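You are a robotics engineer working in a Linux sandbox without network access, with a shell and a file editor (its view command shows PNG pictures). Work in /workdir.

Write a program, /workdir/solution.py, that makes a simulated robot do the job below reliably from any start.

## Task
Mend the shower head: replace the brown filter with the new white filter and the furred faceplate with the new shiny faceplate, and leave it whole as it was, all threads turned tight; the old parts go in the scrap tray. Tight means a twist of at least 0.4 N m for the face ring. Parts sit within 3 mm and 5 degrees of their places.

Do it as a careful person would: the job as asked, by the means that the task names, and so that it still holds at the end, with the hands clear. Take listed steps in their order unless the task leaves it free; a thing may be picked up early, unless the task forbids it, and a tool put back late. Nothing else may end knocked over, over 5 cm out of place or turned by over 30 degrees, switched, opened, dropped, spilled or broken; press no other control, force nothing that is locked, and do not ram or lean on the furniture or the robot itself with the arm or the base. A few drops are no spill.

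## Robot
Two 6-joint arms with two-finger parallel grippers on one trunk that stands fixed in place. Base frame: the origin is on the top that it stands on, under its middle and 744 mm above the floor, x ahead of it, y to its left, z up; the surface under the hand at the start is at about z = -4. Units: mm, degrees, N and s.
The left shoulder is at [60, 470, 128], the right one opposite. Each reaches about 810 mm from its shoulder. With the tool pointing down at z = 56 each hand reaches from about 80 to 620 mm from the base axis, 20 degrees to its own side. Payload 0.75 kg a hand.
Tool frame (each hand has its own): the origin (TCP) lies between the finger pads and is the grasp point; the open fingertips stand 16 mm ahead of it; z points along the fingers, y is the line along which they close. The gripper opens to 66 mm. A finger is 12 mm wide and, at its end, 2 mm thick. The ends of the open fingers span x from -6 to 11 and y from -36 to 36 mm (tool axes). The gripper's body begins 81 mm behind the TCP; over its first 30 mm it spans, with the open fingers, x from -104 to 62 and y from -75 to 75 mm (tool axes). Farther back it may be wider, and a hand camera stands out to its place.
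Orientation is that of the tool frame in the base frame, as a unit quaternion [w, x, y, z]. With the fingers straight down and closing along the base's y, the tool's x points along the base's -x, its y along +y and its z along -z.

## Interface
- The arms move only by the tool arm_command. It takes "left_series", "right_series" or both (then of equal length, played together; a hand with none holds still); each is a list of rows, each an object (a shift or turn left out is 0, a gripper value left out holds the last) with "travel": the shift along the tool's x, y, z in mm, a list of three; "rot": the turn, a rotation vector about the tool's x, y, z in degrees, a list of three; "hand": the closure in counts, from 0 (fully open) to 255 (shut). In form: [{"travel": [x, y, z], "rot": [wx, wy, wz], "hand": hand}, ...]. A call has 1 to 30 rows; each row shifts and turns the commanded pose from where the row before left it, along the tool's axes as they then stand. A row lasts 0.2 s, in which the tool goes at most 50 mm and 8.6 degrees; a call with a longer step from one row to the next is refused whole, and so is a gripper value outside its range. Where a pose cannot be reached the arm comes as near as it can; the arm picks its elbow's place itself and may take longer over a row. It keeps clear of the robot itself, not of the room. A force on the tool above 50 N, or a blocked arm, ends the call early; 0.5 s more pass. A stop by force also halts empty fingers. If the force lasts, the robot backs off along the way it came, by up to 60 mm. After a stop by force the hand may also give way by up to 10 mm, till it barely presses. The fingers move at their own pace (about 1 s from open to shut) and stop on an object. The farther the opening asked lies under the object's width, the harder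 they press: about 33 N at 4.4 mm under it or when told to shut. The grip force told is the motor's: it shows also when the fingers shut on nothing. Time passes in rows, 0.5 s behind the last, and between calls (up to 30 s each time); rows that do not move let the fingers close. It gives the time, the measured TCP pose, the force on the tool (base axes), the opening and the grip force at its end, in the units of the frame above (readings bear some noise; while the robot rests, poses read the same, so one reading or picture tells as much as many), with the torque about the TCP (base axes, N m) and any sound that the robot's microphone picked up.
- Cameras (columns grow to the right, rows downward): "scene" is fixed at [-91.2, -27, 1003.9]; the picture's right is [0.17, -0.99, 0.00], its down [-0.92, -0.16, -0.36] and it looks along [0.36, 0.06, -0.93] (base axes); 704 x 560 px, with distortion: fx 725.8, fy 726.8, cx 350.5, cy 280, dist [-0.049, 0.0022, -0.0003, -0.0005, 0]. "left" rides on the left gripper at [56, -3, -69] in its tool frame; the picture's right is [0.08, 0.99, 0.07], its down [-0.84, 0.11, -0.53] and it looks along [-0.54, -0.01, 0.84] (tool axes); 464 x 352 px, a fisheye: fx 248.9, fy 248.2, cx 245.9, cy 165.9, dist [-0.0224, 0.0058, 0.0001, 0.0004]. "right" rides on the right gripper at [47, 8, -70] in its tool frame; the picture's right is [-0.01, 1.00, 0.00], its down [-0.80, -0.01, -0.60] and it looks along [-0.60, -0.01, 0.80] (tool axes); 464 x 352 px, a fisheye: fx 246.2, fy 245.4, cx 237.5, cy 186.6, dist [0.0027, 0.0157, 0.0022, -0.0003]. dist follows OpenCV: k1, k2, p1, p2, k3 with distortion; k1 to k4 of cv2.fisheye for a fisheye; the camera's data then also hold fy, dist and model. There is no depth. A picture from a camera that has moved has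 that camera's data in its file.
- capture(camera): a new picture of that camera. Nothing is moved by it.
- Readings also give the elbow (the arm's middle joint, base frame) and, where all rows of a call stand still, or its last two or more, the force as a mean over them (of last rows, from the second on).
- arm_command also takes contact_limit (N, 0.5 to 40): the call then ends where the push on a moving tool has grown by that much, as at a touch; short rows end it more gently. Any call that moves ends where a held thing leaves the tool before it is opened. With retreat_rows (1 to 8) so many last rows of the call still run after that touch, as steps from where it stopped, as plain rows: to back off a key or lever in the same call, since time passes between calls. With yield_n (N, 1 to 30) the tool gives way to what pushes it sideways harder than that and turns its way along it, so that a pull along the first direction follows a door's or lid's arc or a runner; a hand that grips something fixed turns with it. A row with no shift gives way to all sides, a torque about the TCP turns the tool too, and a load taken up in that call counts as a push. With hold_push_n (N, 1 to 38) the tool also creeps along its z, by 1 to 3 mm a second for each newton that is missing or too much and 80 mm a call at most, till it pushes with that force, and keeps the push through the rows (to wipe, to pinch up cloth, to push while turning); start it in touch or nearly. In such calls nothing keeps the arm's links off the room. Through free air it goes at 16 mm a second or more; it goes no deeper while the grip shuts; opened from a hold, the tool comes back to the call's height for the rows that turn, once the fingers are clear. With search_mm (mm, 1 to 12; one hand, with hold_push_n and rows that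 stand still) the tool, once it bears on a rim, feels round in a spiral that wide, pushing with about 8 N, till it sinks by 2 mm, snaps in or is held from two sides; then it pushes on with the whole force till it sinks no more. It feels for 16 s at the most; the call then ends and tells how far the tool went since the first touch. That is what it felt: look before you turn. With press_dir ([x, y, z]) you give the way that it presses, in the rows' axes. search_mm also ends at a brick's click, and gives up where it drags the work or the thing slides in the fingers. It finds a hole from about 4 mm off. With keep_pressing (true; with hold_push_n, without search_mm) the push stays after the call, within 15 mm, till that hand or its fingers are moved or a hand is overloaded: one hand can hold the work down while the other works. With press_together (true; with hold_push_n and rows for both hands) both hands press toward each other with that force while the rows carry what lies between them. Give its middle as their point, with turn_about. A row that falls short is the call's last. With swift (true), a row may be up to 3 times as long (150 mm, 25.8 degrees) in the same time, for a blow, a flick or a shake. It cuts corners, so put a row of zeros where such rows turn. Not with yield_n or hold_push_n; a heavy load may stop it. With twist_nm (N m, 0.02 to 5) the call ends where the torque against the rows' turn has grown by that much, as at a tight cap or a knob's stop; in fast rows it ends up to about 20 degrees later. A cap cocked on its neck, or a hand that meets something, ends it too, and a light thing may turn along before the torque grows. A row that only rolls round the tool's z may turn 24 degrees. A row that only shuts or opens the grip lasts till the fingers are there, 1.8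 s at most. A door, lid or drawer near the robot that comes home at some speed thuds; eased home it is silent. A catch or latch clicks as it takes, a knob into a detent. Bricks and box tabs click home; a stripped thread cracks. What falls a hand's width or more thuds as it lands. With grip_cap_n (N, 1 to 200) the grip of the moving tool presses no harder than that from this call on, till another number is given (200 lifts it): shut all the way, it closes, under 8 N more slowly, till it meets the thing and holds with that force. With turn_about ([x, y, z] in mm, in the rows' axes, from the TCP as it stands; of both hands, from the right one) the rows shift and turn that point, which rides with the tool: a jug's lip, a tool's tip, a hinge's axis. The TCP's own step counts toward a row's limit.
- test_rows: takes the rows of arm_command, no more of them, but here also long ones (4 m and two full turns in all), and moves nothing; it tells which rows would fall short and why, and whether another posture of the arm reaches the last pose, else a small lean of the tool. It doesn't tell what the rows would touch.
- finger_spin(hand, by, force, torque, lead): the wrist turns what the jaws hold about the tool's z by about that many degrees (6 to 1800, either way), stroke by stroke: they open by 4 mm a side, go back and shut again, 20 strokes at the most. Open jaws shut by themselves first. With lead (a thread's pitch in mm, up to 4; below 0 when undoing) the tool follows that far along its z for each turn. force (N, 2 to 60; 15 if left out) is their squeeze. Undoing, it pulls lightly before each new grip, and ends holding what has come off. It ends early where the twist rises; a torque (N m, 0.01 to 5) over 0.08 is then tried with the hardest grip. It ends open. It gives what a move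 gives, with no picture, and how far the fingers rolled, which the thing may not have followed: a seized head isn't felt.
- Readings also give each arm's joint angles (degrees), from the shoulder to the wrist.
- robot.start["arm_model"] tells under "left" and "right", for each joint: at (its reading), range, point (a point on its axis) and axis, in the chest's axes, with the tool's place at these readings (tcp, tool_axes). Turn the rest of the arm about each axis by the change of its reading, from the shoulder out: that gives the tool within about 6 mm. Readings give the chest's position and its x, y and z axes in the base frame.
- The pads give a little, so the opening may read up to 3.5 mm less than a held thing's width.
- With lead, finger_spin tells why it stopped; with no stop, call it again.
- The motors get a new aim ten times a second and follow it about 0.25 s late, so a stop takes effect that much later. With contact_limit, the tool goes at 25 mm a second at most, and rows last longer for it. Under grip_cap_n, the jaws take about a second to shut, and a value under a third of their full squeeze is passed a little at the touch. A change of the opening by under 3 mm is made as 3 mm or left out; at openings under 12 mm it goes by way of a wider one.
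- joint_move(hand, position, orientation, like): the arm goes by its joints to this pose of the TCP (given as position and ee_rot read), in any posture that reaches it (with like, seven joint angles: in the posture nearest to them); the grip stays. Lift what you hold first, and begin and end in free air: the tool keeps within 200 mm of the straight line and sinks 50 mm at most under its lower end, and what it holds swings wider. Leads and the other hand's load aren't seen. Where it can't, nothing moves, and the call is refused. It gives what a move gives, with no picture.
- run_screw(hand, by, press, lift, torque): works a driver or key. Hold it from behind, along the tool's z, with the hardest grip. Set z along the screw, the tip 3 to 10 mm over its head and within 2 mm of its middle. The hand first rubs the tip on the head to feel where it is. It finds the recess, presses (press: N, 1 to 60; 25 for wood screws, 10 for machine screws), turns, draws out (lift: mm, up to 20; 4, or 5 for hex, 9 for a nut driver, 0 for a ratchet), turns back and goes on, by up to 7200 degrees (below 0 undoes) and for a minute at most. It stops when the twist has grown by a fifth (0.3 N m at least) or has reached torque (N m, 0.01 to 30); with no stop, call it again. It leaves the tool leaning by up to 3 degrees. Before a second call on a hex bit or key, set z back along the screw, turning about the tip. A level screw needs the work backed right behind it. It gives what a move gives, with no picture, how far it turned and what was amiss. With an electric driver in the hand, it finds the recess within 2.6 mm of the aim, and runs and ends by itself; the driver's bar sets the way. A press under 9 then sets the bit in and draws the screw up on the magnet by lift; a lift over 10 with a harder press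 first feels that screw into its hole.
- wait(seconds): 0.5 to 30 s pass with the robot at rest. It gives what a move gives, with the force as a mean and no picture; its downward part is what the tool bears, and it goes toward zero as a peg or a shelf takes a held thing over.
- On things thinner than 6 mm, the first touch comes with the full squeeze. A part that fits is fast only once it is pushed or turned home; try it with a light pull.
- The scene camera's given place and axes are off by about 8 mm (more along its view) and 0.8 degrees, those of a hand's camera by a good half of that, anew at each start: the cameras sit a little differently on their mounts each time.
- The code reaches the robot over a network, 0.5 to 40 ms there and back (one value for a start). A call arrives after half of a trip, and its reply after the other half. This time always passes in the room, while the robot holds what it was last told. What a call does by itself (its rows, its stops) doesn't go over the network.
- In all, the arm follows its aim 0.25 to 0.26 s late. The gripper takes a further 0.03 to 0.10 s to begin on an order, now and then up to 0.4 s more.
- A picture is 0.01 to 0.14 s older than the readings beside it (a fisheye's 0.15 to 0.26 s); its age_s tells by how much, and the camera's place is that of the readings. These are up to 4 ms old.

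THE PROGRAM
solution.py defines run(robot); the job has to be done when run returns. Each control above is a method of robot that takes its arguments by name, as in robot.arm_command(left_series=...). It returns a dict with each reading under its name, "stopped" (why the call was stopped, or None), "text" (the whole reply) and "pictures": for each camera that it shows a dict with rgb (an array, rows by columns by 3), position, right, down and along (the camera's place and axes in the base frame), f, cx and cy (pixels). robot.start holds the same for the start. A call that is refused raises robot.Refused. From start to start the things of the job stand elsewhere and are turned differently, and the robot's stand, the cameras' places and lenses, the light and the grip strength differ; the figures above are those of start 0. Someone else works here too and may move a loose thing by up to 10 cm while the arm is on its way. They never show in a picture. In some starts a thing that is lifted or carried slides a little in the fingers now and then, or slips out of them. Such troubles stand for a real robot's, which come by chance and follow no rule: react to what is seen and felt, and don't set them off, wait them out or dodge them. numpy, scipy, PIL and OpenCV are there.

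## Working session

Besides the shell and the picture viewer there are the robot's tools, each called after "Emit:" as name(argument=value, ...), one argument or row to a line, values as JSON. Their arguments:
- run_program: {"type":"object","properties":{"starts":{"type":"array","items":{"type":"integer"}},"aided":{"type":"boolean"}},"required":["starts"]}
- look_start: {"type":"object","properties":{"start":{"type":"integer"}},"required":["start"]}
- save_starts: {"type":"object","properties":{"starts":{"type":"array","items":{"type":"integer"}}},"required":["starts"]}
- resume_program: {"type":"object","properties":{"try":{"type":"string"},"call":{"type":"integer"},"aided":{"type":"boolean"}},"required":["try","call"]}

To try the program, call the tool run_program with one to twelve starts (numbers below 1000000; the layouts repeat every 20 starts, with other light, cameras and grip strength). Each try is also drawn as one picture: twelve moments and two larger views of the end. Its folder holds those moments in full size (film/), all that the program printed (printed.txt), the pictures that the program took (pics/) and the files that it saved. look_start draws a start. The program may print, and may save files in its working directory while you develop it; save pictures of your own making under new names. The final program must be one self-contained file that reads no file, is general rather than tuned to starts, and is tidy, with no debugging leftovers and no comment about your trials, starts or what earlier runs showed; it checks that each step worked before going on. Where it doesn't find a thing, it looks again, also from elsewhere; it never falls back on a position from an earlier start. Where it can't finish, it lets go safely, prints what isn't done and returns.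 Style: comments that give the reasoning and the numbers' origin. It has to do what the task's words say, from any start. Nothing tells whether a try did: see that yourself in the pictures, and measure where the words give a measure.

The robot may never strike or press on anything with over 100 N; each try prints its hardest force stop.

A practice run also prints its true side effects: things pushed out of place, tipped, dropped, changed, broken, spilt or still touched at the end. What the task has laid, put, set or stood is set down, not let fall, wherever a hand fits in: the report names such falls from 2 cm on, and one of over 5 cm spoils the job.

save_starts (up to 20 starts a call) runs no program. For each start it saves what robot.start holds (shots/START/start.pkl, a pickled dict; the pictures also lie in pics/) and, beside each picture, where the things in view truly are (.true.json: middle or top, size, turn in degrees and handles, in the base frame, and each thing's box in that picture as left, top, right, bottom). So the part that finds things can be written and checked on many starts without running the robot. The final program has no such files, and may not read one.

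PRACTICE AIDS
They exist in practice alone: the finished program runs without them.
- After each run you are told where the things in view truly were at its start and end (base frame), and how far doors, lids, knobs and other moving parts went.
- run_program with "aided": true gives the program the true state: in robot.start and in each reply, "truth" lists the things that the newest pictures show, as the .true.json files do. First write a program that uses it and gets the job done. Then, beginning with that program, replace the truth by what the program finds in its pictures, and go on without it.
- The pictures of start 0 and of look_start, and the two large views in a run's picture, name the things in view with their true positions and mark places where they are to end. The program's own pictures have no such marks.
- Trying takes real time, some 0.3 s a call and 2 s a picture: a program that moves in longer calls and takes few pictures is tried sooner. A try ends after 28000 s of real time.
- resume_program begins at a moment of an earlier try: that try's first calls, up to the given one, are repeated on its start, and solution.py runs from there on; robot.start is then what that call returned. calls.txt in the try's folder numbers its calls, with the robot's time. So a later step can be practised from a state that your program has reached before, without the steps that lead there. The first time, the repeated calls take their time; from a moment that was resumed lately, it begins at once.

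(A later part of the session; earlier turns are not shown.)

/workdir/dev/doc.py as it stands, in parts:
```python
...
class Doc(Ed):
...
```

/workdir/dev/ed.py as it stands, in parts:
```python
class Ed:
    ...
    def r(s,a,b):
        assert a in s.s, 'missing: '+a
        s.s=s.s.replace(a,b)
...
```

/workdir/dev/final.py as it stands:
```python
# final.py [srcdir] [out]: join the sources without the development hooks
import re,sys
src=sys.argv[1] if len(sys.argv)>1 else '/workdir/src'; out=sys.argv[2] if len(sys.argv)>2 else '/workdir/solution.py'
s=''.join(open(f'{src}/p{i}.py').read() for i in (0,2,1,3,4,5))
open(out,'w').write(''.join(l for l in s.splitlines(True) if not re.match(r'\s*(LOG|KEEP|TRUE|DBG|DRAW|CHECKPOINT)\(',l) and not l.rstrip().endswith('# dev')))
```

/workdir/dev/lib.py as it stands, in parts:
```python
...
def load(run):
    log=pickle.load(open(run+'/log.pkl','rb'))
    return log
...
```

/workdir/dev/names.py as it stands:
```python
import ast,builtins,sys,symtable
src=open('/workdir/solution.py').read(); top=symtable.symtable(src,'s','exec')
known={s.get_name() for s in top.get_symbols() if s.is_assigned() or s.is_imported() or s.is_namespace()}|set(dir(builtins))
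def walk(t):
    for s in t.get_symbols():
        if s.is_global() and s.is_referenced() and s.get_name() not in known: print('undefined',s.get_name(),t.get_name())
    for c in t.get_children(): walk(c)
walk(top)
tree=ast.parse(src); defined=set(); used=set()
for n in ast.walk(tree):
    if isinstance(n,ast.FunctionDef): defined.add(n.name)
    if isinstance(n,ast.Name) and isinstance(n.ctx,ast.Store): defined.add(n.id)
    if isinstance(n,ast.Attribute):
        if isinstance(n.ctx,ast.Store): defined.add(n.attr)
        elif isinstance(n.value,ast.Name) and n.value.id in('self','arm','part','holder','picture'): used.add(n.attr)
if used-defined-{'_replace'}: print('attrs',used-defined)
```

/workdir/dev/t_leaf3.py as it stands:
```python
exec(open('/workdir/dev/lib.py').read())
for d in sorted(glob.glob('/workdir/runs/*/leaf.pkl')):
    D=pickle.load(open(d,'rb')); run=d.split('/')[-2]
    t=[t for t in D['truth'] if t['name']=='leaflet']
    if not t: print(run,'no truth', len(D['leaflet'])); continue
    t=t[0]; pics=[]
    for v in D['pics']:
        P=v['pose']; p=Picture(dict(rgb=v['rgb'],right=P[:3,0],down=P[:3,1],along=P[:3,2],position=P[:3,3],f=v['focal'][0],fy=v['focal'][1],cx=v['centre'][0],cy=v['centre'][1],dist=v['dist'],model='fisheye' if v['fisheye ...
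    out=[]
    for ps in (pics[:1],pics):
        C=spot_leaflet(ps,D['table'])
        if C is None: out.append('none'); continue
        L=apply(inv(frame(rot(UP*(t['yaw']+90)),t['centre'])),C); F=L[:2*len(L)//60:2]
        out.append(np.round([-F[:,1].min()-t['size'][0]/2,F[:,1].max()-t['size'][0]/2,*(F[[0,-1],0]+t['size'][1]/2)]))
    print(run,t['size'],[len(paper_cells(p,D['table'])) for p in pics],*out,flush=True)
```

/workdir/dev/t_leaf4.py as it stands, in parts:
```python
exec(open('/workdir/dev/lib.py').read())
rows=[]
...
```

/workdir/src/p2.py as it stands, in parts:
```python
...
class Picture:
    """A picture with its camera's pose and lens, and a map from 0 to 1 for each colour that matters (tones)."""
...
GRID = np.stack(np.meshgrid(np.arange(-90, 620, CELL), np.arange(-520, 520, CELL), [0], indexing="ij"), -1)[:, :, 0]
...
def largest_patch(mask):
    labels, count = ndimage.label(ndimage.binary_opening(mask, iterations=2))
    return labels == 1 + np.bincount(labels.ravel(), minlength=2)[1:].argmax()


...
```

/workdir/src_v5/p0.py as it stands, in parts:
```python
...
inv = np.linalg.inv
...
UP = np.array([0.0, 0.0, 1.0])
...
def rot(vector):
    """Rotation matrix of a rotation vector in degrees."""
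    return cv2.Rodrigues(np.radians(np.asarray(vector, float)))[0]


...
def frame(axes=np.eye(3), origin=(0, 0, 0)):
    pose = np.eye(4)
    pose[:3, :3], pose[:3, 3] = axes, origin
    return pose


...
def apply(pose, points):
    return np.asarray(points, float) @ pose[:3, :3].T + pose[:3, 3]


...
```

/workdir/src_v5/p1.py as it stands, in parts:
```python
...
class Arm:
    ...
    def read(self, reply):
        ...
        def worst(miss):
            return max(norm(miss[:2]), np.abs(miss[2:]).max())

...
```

View /workdir/v/m.png

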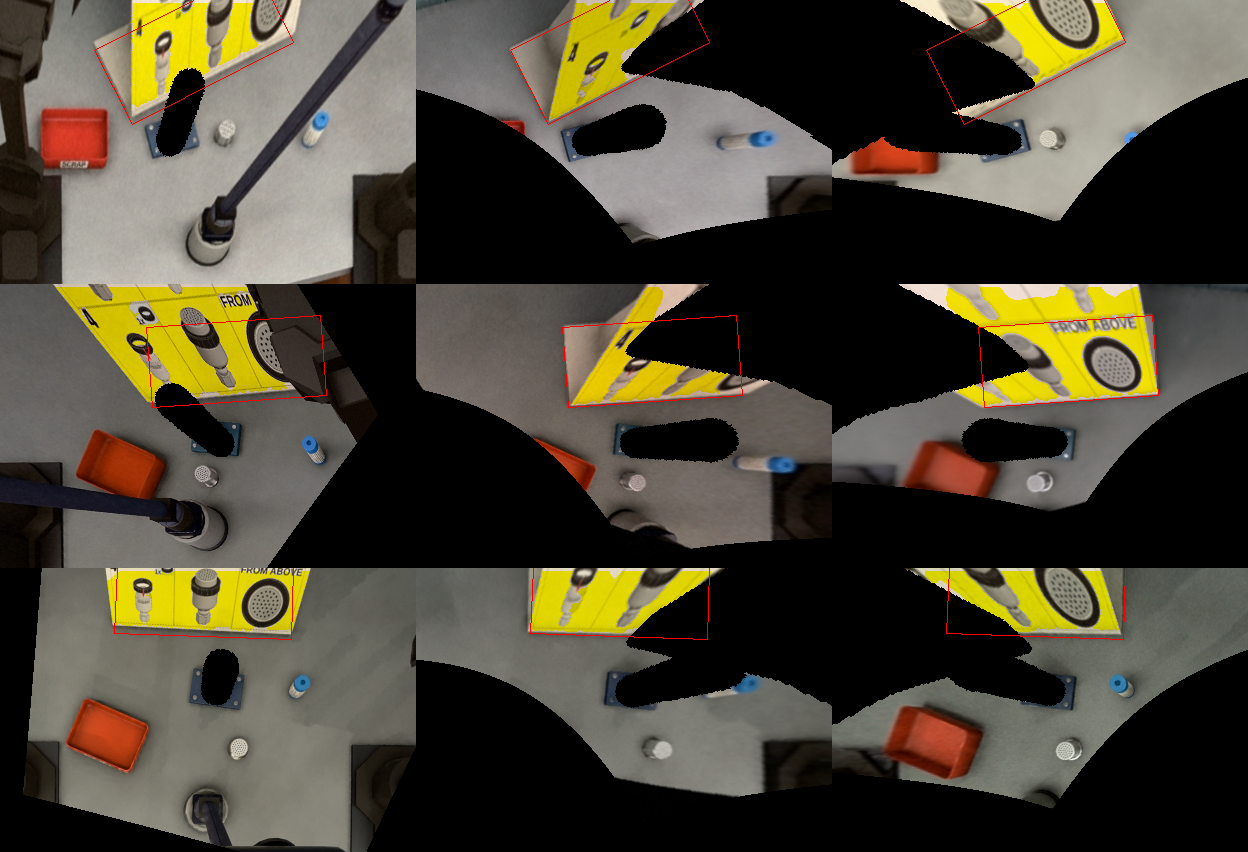

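```bash
cd /workdir; cat > /tmp/ed2.py <<'EOF'
import sys; sys.path.insert(0,'dev')
from doc import Doc
with Doc('src/p2.py') as e:
    e.r('''or None. The first pictures count most."""''','''or None."""''')
    e.r('''    cells = next((view for view in views if len(view) > 1000), None)
    if cells is None:
        return None
''','''    cells = np.vstack(views)
    if len(cells) < 1000:
        return None
''')
    e.r('''[(depth >= front) & (np.abs(back * eye[2] - 50) <= 50)])''','''[np.abs(back * eye[2]) < 100])''')
EOF
python3 /tmp/ed2.py; sed -n '/^def paper_cells/,$p' src/p2.py; python3 dev/t_leaf3.py
```

```text
def paper_cells(picture, table):
    """The cells behind the work that show printed white paper."""
    red, green, blue = (picture.plan_view(picture.colour[..., i], table) for i in range(3))
    printed = (disc_mean(picture.plan_view(picture.tones["speckled"], table), 55) > 0.13) & (GRID[..., 0] > 280)
    white = np.percentile((red * printed)[GRID[..., 0] > 350], 98)
    paper = printed & (np.minimum(red, 1.08 * green) > max(0.85 * white, 1.15)) & (blue < 1.03 * red)
    paper = ndimage.binary_closing(ndimage.binary_opening(paper), iterations=3)
    labels = ndimage.label(paper)[0]
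    # A faceplate is as white, but covers only some 300 cells.
    return GRID[paper & (np.bincount(labels.ravel())[labels] > 450)]


def spot_leaflet(pictures, table):
    """A cloud of points on the leaflet that stands behind the work, or None."""
    views = [paper_cells(picture, table) for picture in pictures]
    cells = np.vstack(views)
    if len(cells) < 1000:
        return None

    def at_front(yaw):
        depth = cells @ rot(UP * yaw)[:, 0]
        return (depth < depth.min() + 15).sum()

    # Only its near edge truly lies on the top. From there it leans back over its base by 0.72 mm for each mm of height.
    axes = rot(UP * max(range(-40, 41), key=at_front))
    front, foot = (cells @ axes[:, 0]).min(), []
    # Go back along the lines of sight to where they meet the paper. Its lower part gives its ends.
    for picture, view in zip(pictures, views):
        (depth, across, _), eye = (view @ axes).T, (picture.pose[:3, 3] - UP * table) @ axes
        back = (depth - front) / (depth - eye[0] + 0.72 * eye[2])
        foot += list((across + back * (eye[1] - across))[np.abs(back * eye[2]) < 100])
    # It is at least 400 mm wide. What is not seen of that, or 15 mm for the cameras' error, may be at either end.
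    margin = max(15, 400 - np.ptp(foot))
    return apply(frame(axes, UP * table), [[front + 0.72 * rise, y, z] for rise in range(0, 300, 10)
                                           for y in np.arange(min(foot) - margin, max(foot) + margin, 10)
                                           for z in (0, rise)])
078_start211 [452.0, 207.0, 285.0] [6579, 6475, 3809] [-36.  24.  30.  30.] [14.  3. 12.  3.]
078_start400 [406.0, 186.0, 257.0] [8893, 6025, 6568] [17. 17.  8. -0.] [15. 19.  4. -4.]
078_start401 [420.0, 193.0, 265.0] [13640, 8204, 9983] [17. 13.  7. -1.] [15. 35.  4.  4.]
078_start402 [417.0, 191.0, 263.0] [16585, 9247, 7896] [34.  9.  7.  7.] [28. 15. -3.  5.]
078_start403 [413.0, 189.0, 261.0] [8716, 5091, 6411] [13. 24. 10. 10.] [14. 13.  8.  0.]
078_start404 [450.0, 206.0, 284.0] [6123, 5403, 4527] [26.  4.  5. -3.] [22.  8. -3. -3.]
078_start405 [444.0, 203.0, 280.0] [10482, 12003, 7742] [ 26. -11.  -5.  11.] [37. 29. -3. -3.]
078_start406 [427.0, 196.0, 270.0] [11873, 3811, 8320] [18. 15.  1.  9.] [17. 26. -2.  7.]
078_start419 [431.0, 197.0, 272.0] [2907, 2955, 3689] [-33.  62.   4.   4.] [ 9. 20.  4.  4.]
078_start507 [436.0, 200.0, 276.0] [12661, 4983, 11319] [-57.  51.  22.  14.] [13. 21.  5.  5.]
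079_start408 [398.0, 183.0, 252.0] [10559, 1712, 9873] [16. 16.  0.  0.] [16. 36.  0.  0.]
079_start409 [407.0, 187.0, 257.0] [9695, 9106, 5191] [20. 13. -0. -0.] [20. 23. -0. -0.]
079_start410 [419.0, 192.0, 265.0] [7980, 4487, 5421] [18. 13. -1. -1.] [18. 13. -1. -1.]
079_start412 [417.0, 191.0, 263.0] [9441, 3826, 8661] [16. 17.  3. 19.] [15. 47. -5. 20.]
079_start413 [398.0, 182.0, 251.0] [11907, 13422, 5829] [23. 19.  9.  2.] [49. 13.  1.  1.]
079_start414 [391.0, 179.0, 247.0] [15071, 7908, 7914] [10. 19. -4. -4.] [ 20.  29.  -4. -12.]
079_start415 [419.0, 192.0, 265.0] [8539, 6488, 7169] [26.  5.  1.  1.] [26. 25.  1.  1.]
079_start416 [441.0, 202.0, 278.0] [6942, 6103, 4276] [19. 20. 13. 22.] [25. 13. 23. -2.]
079_start417 [454.0, 208.0, 287.0] [10932, 9998, 3347] [21. 15.  9.  9.] [38. 18.  2. 11.]
079_start418 [441.0, 202.0, 279.0] [10745, 7792, 5099] [15. 14. 17.  9.] [15. 14. 12.  4.]
```

```bash
cd /workdir; cat > dev/t_leaf5.py <<'EOF'
exec(open('/workdir/dev/lib.py').read())
import inspect
src=open('/workdir/src/p2.py').read(); src=src[src.index('def paper_cells'):src.index('def spot_leaflet')]
exec(src.replace('def paper_cells','def paper_labels').replace('return GRID[paper & (np.bincount(labels.ravel())[labels] > 450)]','return labels'))
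for d in sorted(glob.glob('/workdir/runs/*/leaf.pkl')):
    D=pickle.load(open(d,'rb')); run=d.split('/')[-2]
    t=[t for t in D['truth'] if t['name']=='leaflet'][0]; out=[]
    X=apply(inv(frame(rot(UP*(t['yaw']+90)),t['centre'])),GRID)[...,0]+t['size'][1]/2
    for v in D['pics']:
        P=v['pose']; worst=[]
        for gain in (1,1.35):
            p=Picture(dict(rgb=np.minimum(v['rgb']*float(gain),255),right=P[:3,0],down=P[:3,1],along=P[:3,2],position=P[:3,3],f=v['focal'][0],fy=v['focal'][1],cx=v['centre'][0],cy=v['centre'][1],dist=v['dist'],model='fisheye' if v['fisheye'] else '')); p.blind=v['blind']
            lab=paper_labels(p,D['table'])
            worst.append(max([0]+[int((lab==k).sum()) for k in range(1,lab.max()+1) if X[lab==k].min()<-25]))
        out.append(worst)
    print(run,out,flush=True)
EOF
python3 dev/t_leaf5.py
```

```text
078_start211 [[14, 819], [0, 0], [0, 0]]
078_start400 [[0, 0], [0, 0], [0, 0]]
078_start401 [[0, 5], [0, 5], [0, 53]]
078_start402 [[0, 563], [0, 26], [0, 0]]
078_start403 [[0, 0], [0, 0], [0, 0]]
078_start404 [[0, 14], [0, 92], [0, 0]]
078_start405 [[0, 17], [0, 0], [0, 38]]
078_start406 [[0, 0], [0, 0], [0, 0]]
078_start419 [[0, 0], [0, 0], [0, 0]]
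078_start507 [[0, 0], [0, 0], [0, 0]]
079_start408 [[0, 0], [0, 30], [0, 10]]
079_start409 [[0, 15], [0, 0], [0, 21]]
079_start410 [[0, 0], [0, 0], [0, 0]]
079_start412 [[0, 0], [0, 0], [0, 0]]
079_start413 [[0, 0], [0, 0], [0, 0]]
079_start414 [[0, 0], [0, 0], [0, 0]]
079_start415 [[18, 481], [0, 633], [109, 307]]
079_start416 [[0, 11], [0, 27], [0, 0]]
079_start417 [[0, 0], [0, 0], [0, 0]]
079_start418 [[0, 0], [0, 0], [0, 0]]
```

```bash
cd /workdir; python3 dev/final.py; awk 'length>120' solution.py; python3 dev/names.py; python3 -c "import solution"; grep -n "_L\b\|LOG\|KEEP\|DBG\|DRAW\|TRUE\|CHECKPOINT\|STEPS\|open(" solution.py; wc -l solution.py; cp solution.py dev/solution_v6.py; rm -rf src_v6; cp -r src src_v6; md5sum solution.py
```

```text
2063 solution.py
365d2491758effbbb5fe2a1025848948  solution.py
```

Emit:
run_program(
  starts=[600,601,602,603,604,605,606,607,608,609],
)

```text
start 600: the program ran to its end; ended at 1033 s after 474 calls; force stops 0; side effects: none; picture: runs/080_start600/film.png
truly, at the start (base frame, mm): white filter middle [301.0, -115.0, 22.0], turned -47.0 degrees; shiny faceplate middle [103.0, -8.0, 6.0], turned 15.0 degrees; face ring middle [278.0, 55.0, 85.0], turned -96.0 degrees; furred faceplate middle [278.0, 55.0, 96.0], turned -96.0 degrees; scrap top [134.0, 196.0, 0.0], turned -113.0 degrees; leaflet middle [515.0, -61.0, 124.0], turned -92.0 degrees; shower head body middle [278.0, 55.0, 45.0], turned -96.0 degrees; scrap tray middle [134.0, 196.0, 10.0], turned -113.0 degrees
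truly, at the end (base frame, mm): shiny faceplate middle [278.0, 55.0, 96.0], turned -34.0 degrees; face ring middle [278.0, 55.0, 85.0], turned 9.0 degrees; brown filter middle [119.0, 162.0, 26.0], turned -100.0 degrees; furred faceplate middle [147.0, 228.0, 10.0], turned -142.0 degrees; scrap top [134.0, 196.0, 0.0], turned -113.0 degrees; scrap tray middle [134.0, 196.0, 10.0], turned -113.0 degrees; shower head body middle [278.0, 55.0, 45.0], turned -99.0 degrees; leaflet middle [515.0, -61.0, 124.0], turned -92.0 degrees
The white filter sits 0.7 mm from its place.
The face ring took a twist of 0.87 N m.
The shower head is mended.

start 601: the program ran to its end; ended at 964 s after 445 calls; force stops 0; side effects: none; picture: runs/080_start601/film.png
truly, at the start (base frame, mm): white filter middle [258.0, -183.0, 16.0], turned -73.0 degrees; shiny faceplate middle [276.0, -79.0, 0.0], turned 134.0 degrees; face ring middle [183.0, -72.0, 76.0], turned -86.0 degrees; furred faceplate middle [183.0, -72.0, 86.0], turned -86.0 degrees; scrap top [216.0, 146.0, -5.0], turned -90.0 degrees; leaflet middle [435.0, -48.0, 123.0], turned -90.0 degrees; shower head body middle [183.0, -72.0, 38.0], turned -86.0 degrees; scrap tray middle [216.0, 146.0, 6.0], turned -90.0 degrees
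truly, at the end (base frame, mm): shiny faceplate middle [183.0, -72.0, 86.0], turned -158.0 degrees; face ring middle [183.0, -72.0, 76.0], turned 176.0 degrees; brown filter middle [218.0, 111.0, 20.0], turned -62.0 degrees; furred faceplate middle [218.0, 181.0, 4.0], turned -88.0 degrees; scrap top [216.0, 146.0, -5.0], turned -90.0 degrees; scrap tray middle [216.0, 146.0, 6.0], turned -90.0 degrees; shower head body middle [183.0, -72.0, 38.0], turned -89.0 degrees; leaflet middle [435.0, -48.0, 123.0], turned -90.0 degrees
The white filter sits 1.0 mm from its place.
The face ring took a twist of 0.79 N m.
The shower head is mended.

start 602: the program ran to its end; ended at 864 s after 418 calls; force stops 0; side effects: none; picture: runs/080_start602/film.png
truly, at the start (base frame, mm): white filter middle [226.0, -263.0, 18.0], turned 164.0 degrees; shiny faceplate middle [170.0, -346.0, 2.0], turned 48.0 degrees; face ring middle [223.0, -14.0, 81.0], turned -87.0 degrees; furred faceplate middle [223.0, -14.0, 91.0], turned -87.0 degrees; scrap top [75.0, 242.0, -4.0], turned -102.0 degrees; shower head body middle [223.0, -14.0, 41.0], turned -87.0 degrees; leaflet middle [428.0, -42.0, 124.0], turned -99.0 degrees; scrap tray middle [75.0, 242.0, 6.0], turned -102.0 degrees
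truly, at the end (base frame, mm): shiny faceplate middle [223.0, -14.0, 91.0], turned 67.0 degrees; face ring middle [223.0, -14.0, 81.0], turned 139.0 degrees; brown filter middle [67.0, 204.0, 22.0], turned -101.0 degrees; furred faceplate middle [84.0, 275.0, 6.0], turned -95.0 degrees; scrap top [76.0, 240.0, -4.0], turned -102.0 degrees; scrap tray middle [76.0, 240.0, 6.0], turned -102.0 degrees; leaflet middle [428.0, -42.0, 124.0], turned -99.0 degrees; shower head body middle [223.0, -14.0, 41.0], turned -90.0 degrees
The white filter sits 1.3 mm from its place.
The face ring took a twist of 0.75 N m.
The shower head is mended.

start 603: the program ran to its end; ended at 1101 s after 520 calls; force stops 0; side effects: none; picture: runs/080_start603/film.png
truly, at the start (base frame, mm): white filter middle [233.0, -111.0, 28.0], turned -14.0 degrees; shiny faceplate middle [208.0, -194.0, 10.0], turned -124.0 degrees; face ring middle [322.0, 56.0, 94.0], turned -98.0 degrees; furred faceplate middle [322.0, 56.0, 106.0], turned -98.0 degrees; scrap top [213.0, 215.0, 4.0], turned -126.0 degrees; shower head body middle [322.0, 56.0, 52.0], turned -98.0 degrees; leaflet middle [514.0, -49.0, 130.0], turned -93.0 degrees; scrap tray middle [213.0, 215.0, 14.0], turned -126.0 degrees
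truly, at the end (base frame, mm): shiny faceplate middle [322.0, 56.0, 106.0], turned -133.0 degrees; face ring middle [322.0, 56.0, 94.0], turned 158.0 degrees; brown filter middle [192.0, 185.0, 32.0], turned -82.0 degrees; furred faceplate middle [234.0, 239.0, 14.0], turned -138.0 degrees; scrap top [213.0, 215.0, 4.0], turned -126.0 degrees; scrap tray middle [213.0, 215.0, 14.0], turned -126.0 degrees; shower head body middle [322.0, 56.0, 52.0], turned -101.0 degrees; leaflet middle [514.0, -49.0, 130.0], turned -93.0 degrees
Could not scrap the furred faceplate: the furred faceplate has left the fingers
Could not fit the white filter: the white filter is not where it was
Could not fit the white filter: the white filter has left the fingers
The white filter sits 0.6 mm from its place.
The face ring took a twist of 0.76 N m.
The shower head is mended.

start 604: the program ran to its end; ended at 983 s after 468 calls; force stops 0; side effects: none; picture: runs/080_start604/film.png
truly, at the start (base frame, mm): white filter middle [326.0, -212.0, 17.0], turned -136.0 degrees; shiny faceplate middle [241.0, 31.0, 1.0], turned 150.0 degrees; face ring middle [348.0, 50.0, 80.0], turned -87.0 degrees; furred faceplate middle [348.0, 50.0, 91.0], turned -87.0 degrees; scrap top [228.0, 256.0, -4.0], turned -70.0 degrees; shower head body middle [348.0, 50.0, 40.0], turned -87.0 degrees; scrap tray middle [228.0, 256.0, 6.0], turned -70.0 degrees; leaflet middle [583.0, 70.0, 134.0], turned -88.0 degrees
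truly, at the end (base frame, mm): shiny faceplate middle [348.0, 50.0, 91.0], turned 122.0 degrees; face ring middle [348.0, 50.0, 80.0], turned 119.0 degrees; brown filter middle [242.0, 224.0, 22.0], turned -53.0 degrees; furred faceplate middle [221.0, 295.0, 5.0], turned -87.0 degrees; scrap top [229.0, 256.0, -4.0], turned -70.0 degrees; scrap tray middle [229.0, 256.0, 6.0], turned -70.0 degrees; shower head body middle [348.0, 50.0, 40.0], turned -90.0 degrees
The white filter sits 1.4 mm from its place.
The face ring took a twist of 0.82 N m.
The shower head is mended.

start 605: the program ran to its end; ended at 1055 s after 496 calls; force stops 0; side effects: none; picture: runs/080_start605/film.png
truly, at the start (base frame, mm): white filter middle [258.0, -190.0, 25.0], turned -99.0 degrees; shiny faceplate middle [118.0, -45.0, 7.0], turned 39.0 degrees; face ring middle [217.0, -36.0, 93.0], turned -85.0 degrees; furred faceplate middle [217.0, -36.0, 104.0], turned -85.0 degrees; scrap top [190.0, 259.0, 1.0], turned -128.0 degrees; leaflet middle [472.0, 68.0, 137.0], turned -74.0 degrees; shower head body middle [217.0, -36.0, 49.0], turned -85.0 degrees; scrap tray middle [190.0, 259.0, 11.0], turned -128.0 degrees
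truly, at the end (base frame, mm): shiny faceplate middle [217.0, -36.0, 104.0], turned -8.0 degrees; face ring middle [217.0, -36.0, 93.0], turned 41.0 degrees; brown filter middle [169.0, 227.0, 29.0], turned -76.0 degrees; furred faceplate middle [214.0, 284.0, 11.0], turned -111.0 degrees; scrap top [190.0, 258.0, 1.0], turned -128.0 degrees; scrap tray middle [190.0, 258.0, 11.0], turned -128.0 degrees; leaflet middle [472.0, 68.0, 137.0], turned -74.0 degrees; shower head body middle [217.0, -36.0, 49.0], turned -88.0 degrees
The white filter sits 1.2 mm from its place.
The face ring took a twist of 0.76 N m.
The shower head is mended.

start 606: the program ran to its end; ended at 1018 s after 481 calls; force stops 0; side effects: none; picture: runs/080_start606/film.png
truly, at the start (base frame, mm): white filter middle [187.0, -263.0, 19.0], turned 57.0 degrees; shiny faceplate middle [190.0, 55.0, 2.0], turned 179.0 degrees; face ring middle [310.0, 56.0, 81.0], turned -98.0 degrees; furred faceplate middle [310.0, 56.0, 91.0], turned -98.0 degrees; scrap top [270.0, 304.0, -3.0], turned -97.0 degrees; shower head body middle [310.0, 56.0, 41.0], turned -98.0 degrees; leaflet middle [476.0, -71.0, 128.0], turned -91.0 degrees; scrap tray middle [270.0, 304.0, 6.0], turned -97.0 degrees
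truly, at the end (base frame, mm): shiny faceplate middle [310.0, 56.0, 91.0], turned -177.0 degrees; face ring middle [310.0, 56.0, 81.0], turned 176.0 degrees; brown filter middle [266.0, 267.0, 23.0], turned -59.0 degrees; furred faceplate middle [276.0, 339.0, 6.0], turned -133.0 degrees; scrap top [271.0, 304.0, -3.0], turned -97.0 degrees; scrap tray middle [271.0, 304.0, 6.0], turned -97.0 degrees; shower head body middle [310.0, 56.0, 41.0], turned -101.0 degrees; leaflet middle [476.0, -71.0, 128.0], turned -91.0 degrees
The white filter sits 1.1 mm from its place.
Could not fit the shiny faceplate: the shiny faceplate is not where it was
The face ring took a twist of 0.74 N m.
The shower head is mended.

start 607: the program ran to its end; ended at 935 s after 445 calls; force stops 0; side effects: none; picture: runs/080_start607/film.png
truly, at the start (base frame, mm): white filter middle [170.0, -283.0, 22.0], turned -7.0 degrees; shiny faceplate middle [125.0, -9.0, 6.0], turned 65.0 degrees; face ring middle [222.0, -30.0, 85.0], turned -96.0 degrees; furred faceplate middle [222.0, -30.0, 96.0], turned -96.0 degrees; scrap top [139.0, 192.0, 1.0], turned -115.0 degrees; leaflet middle [425.0, -73.0, 134.0], turned -86.0 degrees; shower head body middle [222.0, -30.0, 45.0], turned -96.0 degrees; scrap tray middle [139.0, 192.0, 11.0], turned -115.0 degrees
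truly, at the end (base frame, mm): white filter middle [222.0, -30.0, 73.0], turned -1.0 degrees; shiny faceplate middle [222.0, -31.0, 96.0], turned 110.0 degrees; face ring middle [222.0, -30.0, 85.0], turned -134.0 degrees; brown filter middle [126.0, 159.0, 27.0], turned -100.0 degrees; furred faceplate middle [156.0, 223.0, 10.0], turned -140.0 degrees; scrap top [139.0, 191.0, 1.0], turned -115.0 degrees; scrap tray middle [139.0, 191.0, 11.0], turned -115.0 degrees; leaflet middle [425.0, -73.0, 134.0], turned -86.0 degrees; shower head body middle [222.0, -30.0, 45.0], turned -99.0 degrees
The white filter sits 1.2 mm from its place.
The face ring took a twist of 0.76 N m.
The shower head is mended.

start 608: the program ran to its end; ended at 1001 s after 480 calls; force stops 0; side effects: none; picture: runs/080_start608/film.png
truly, at the start (base frame, mm): white filter middle [96.0, 6.0, 22.0], turned -99.0 degrees; shiny faceplate middle [108.0, -262.0, 5.0], turned 129.0 degrees; face ring middle [241.0, -11.0, 88.0], turned -103.0 degrees; furred faceplate middle [241.0, -11.0, 100.0], turned -103.0 degrees; scrap top [269.0, 243.0, -2.0], turned -136.0 degrees; leaflet middle [496.0, -155.0, 120.0], turned -93.0 degrees; shower head body middle [241.0, -11.0, 46.0], turned -103.0 degrees; scrap tray middle [269.0, 243.0, 8.0], turned -136.0 degrees
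truly, at the end (base frame, mm): white filter middle [241.0, -11.0, 76.0], turned -41.0 degrees; shiny faceplate middle [241.0, -10.0, 100.0], turned 114.0 degrees; face ring middle [241.0, -11.0, 88.0], turned -99.0 degrees; brown filter middle [249.0, 217.0, 26.0], turned -84.0 degrees; furred faceplate middle [296.0, 265.0, 8.0], turned -12.0 degrees; scrap top [269.0, 243.0, -2.0], turned -136.0 degrees; scrap tray middle [269.0, 243.0, 8.0], turned -136.0 degrees; leaflet middle [496.0, -155.0, 120.0], turned -93.0 degrees; shower head body middle [241.0, -11.0, 46.0], turned -106.0 degrees
The white filter sits 1.0 mm from its place.
The face ring took a twist of 0.85 N m.
The shower head is mended.

start 609: the program ran to its end; ended at 995 s after 474 calls; force stops 0; side effects: none; picture: runs/080_start609/film.png
truly, at the start (base frame, mm): white filter middle [300.0, -112.0, 28.0], turned 27.0 degrees; shiny faceplate middle [334.0, -219.0, 10.0], turned 86.0 degrees; face ring middle [292.0, 12.0, 98.0], turned -88.0 degrees; furred faceplate middle [292.0, 12.0, 109.0], turned -88.0 degrees; scrap top [184.0, 282.0, 4.0], turned -67.0 degrees; shower head body middle [292.0, 12.0, 53.0], turned -88.0 degrees; leaflet middle [502.0, 122.0, 128.0], turned -103.0 degrees; scrap tray middle [184.0, 282.0, 14.0], turned -67.0 degrees
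truly, at the end (base frame, mm): shiny faceplate middle [293.0, 12.0, 109.0], turned 101.0 degrees; face ring middle [292.0, 12.0, 98.0], turned -22.0 degrees; brown filter middle [201.0, 245.0, 32.0], turned -51.0 degrees; furred faceplate middle [169.0, 319.0, 14.0], turned -87.0 degrees; scrap top [185.0, 282.0, 4.0], turned -67.0 degrees; scrap tray middle [185.0, 282.0, 14.0], turned -67.0 degrees; leaflet middle [502.0, 122.0, 128.0], turned -103.0 degrees; shower head body middle [292.0, 12.0, 53.0], turned -91.0 degrees
The white filter sits 1.4 mm from its place.
Could not screw the face ring tight: the face ring does not sit square
The face ring took a twist of 0.85 N m.
The shower head is mended.
```

```bash
cd /workdir; cat dev/ends.py; python3 dev/ends.py 600 601 602 603 604 605 606 607 608 609
```

```text
import cv2,numpy as np,glob,sys
rows=[]
for r in sys.argv[1:]:
    fs=sorted(glob.glob(glob.glob('/workdir/runs/*_start%s'%r)[-1]+'/film/*'))
    fs=[f for f in fs if f.split('/')[-1][0].isdigit()] or fs
    rows.append(np.vstack([cv2.resize(cv2.imread(f),(330,262)) for f in (fs[0],fs[-1])]))
cv2.imwrite('/workdir/v/m.png',np.hstack(rows))
```

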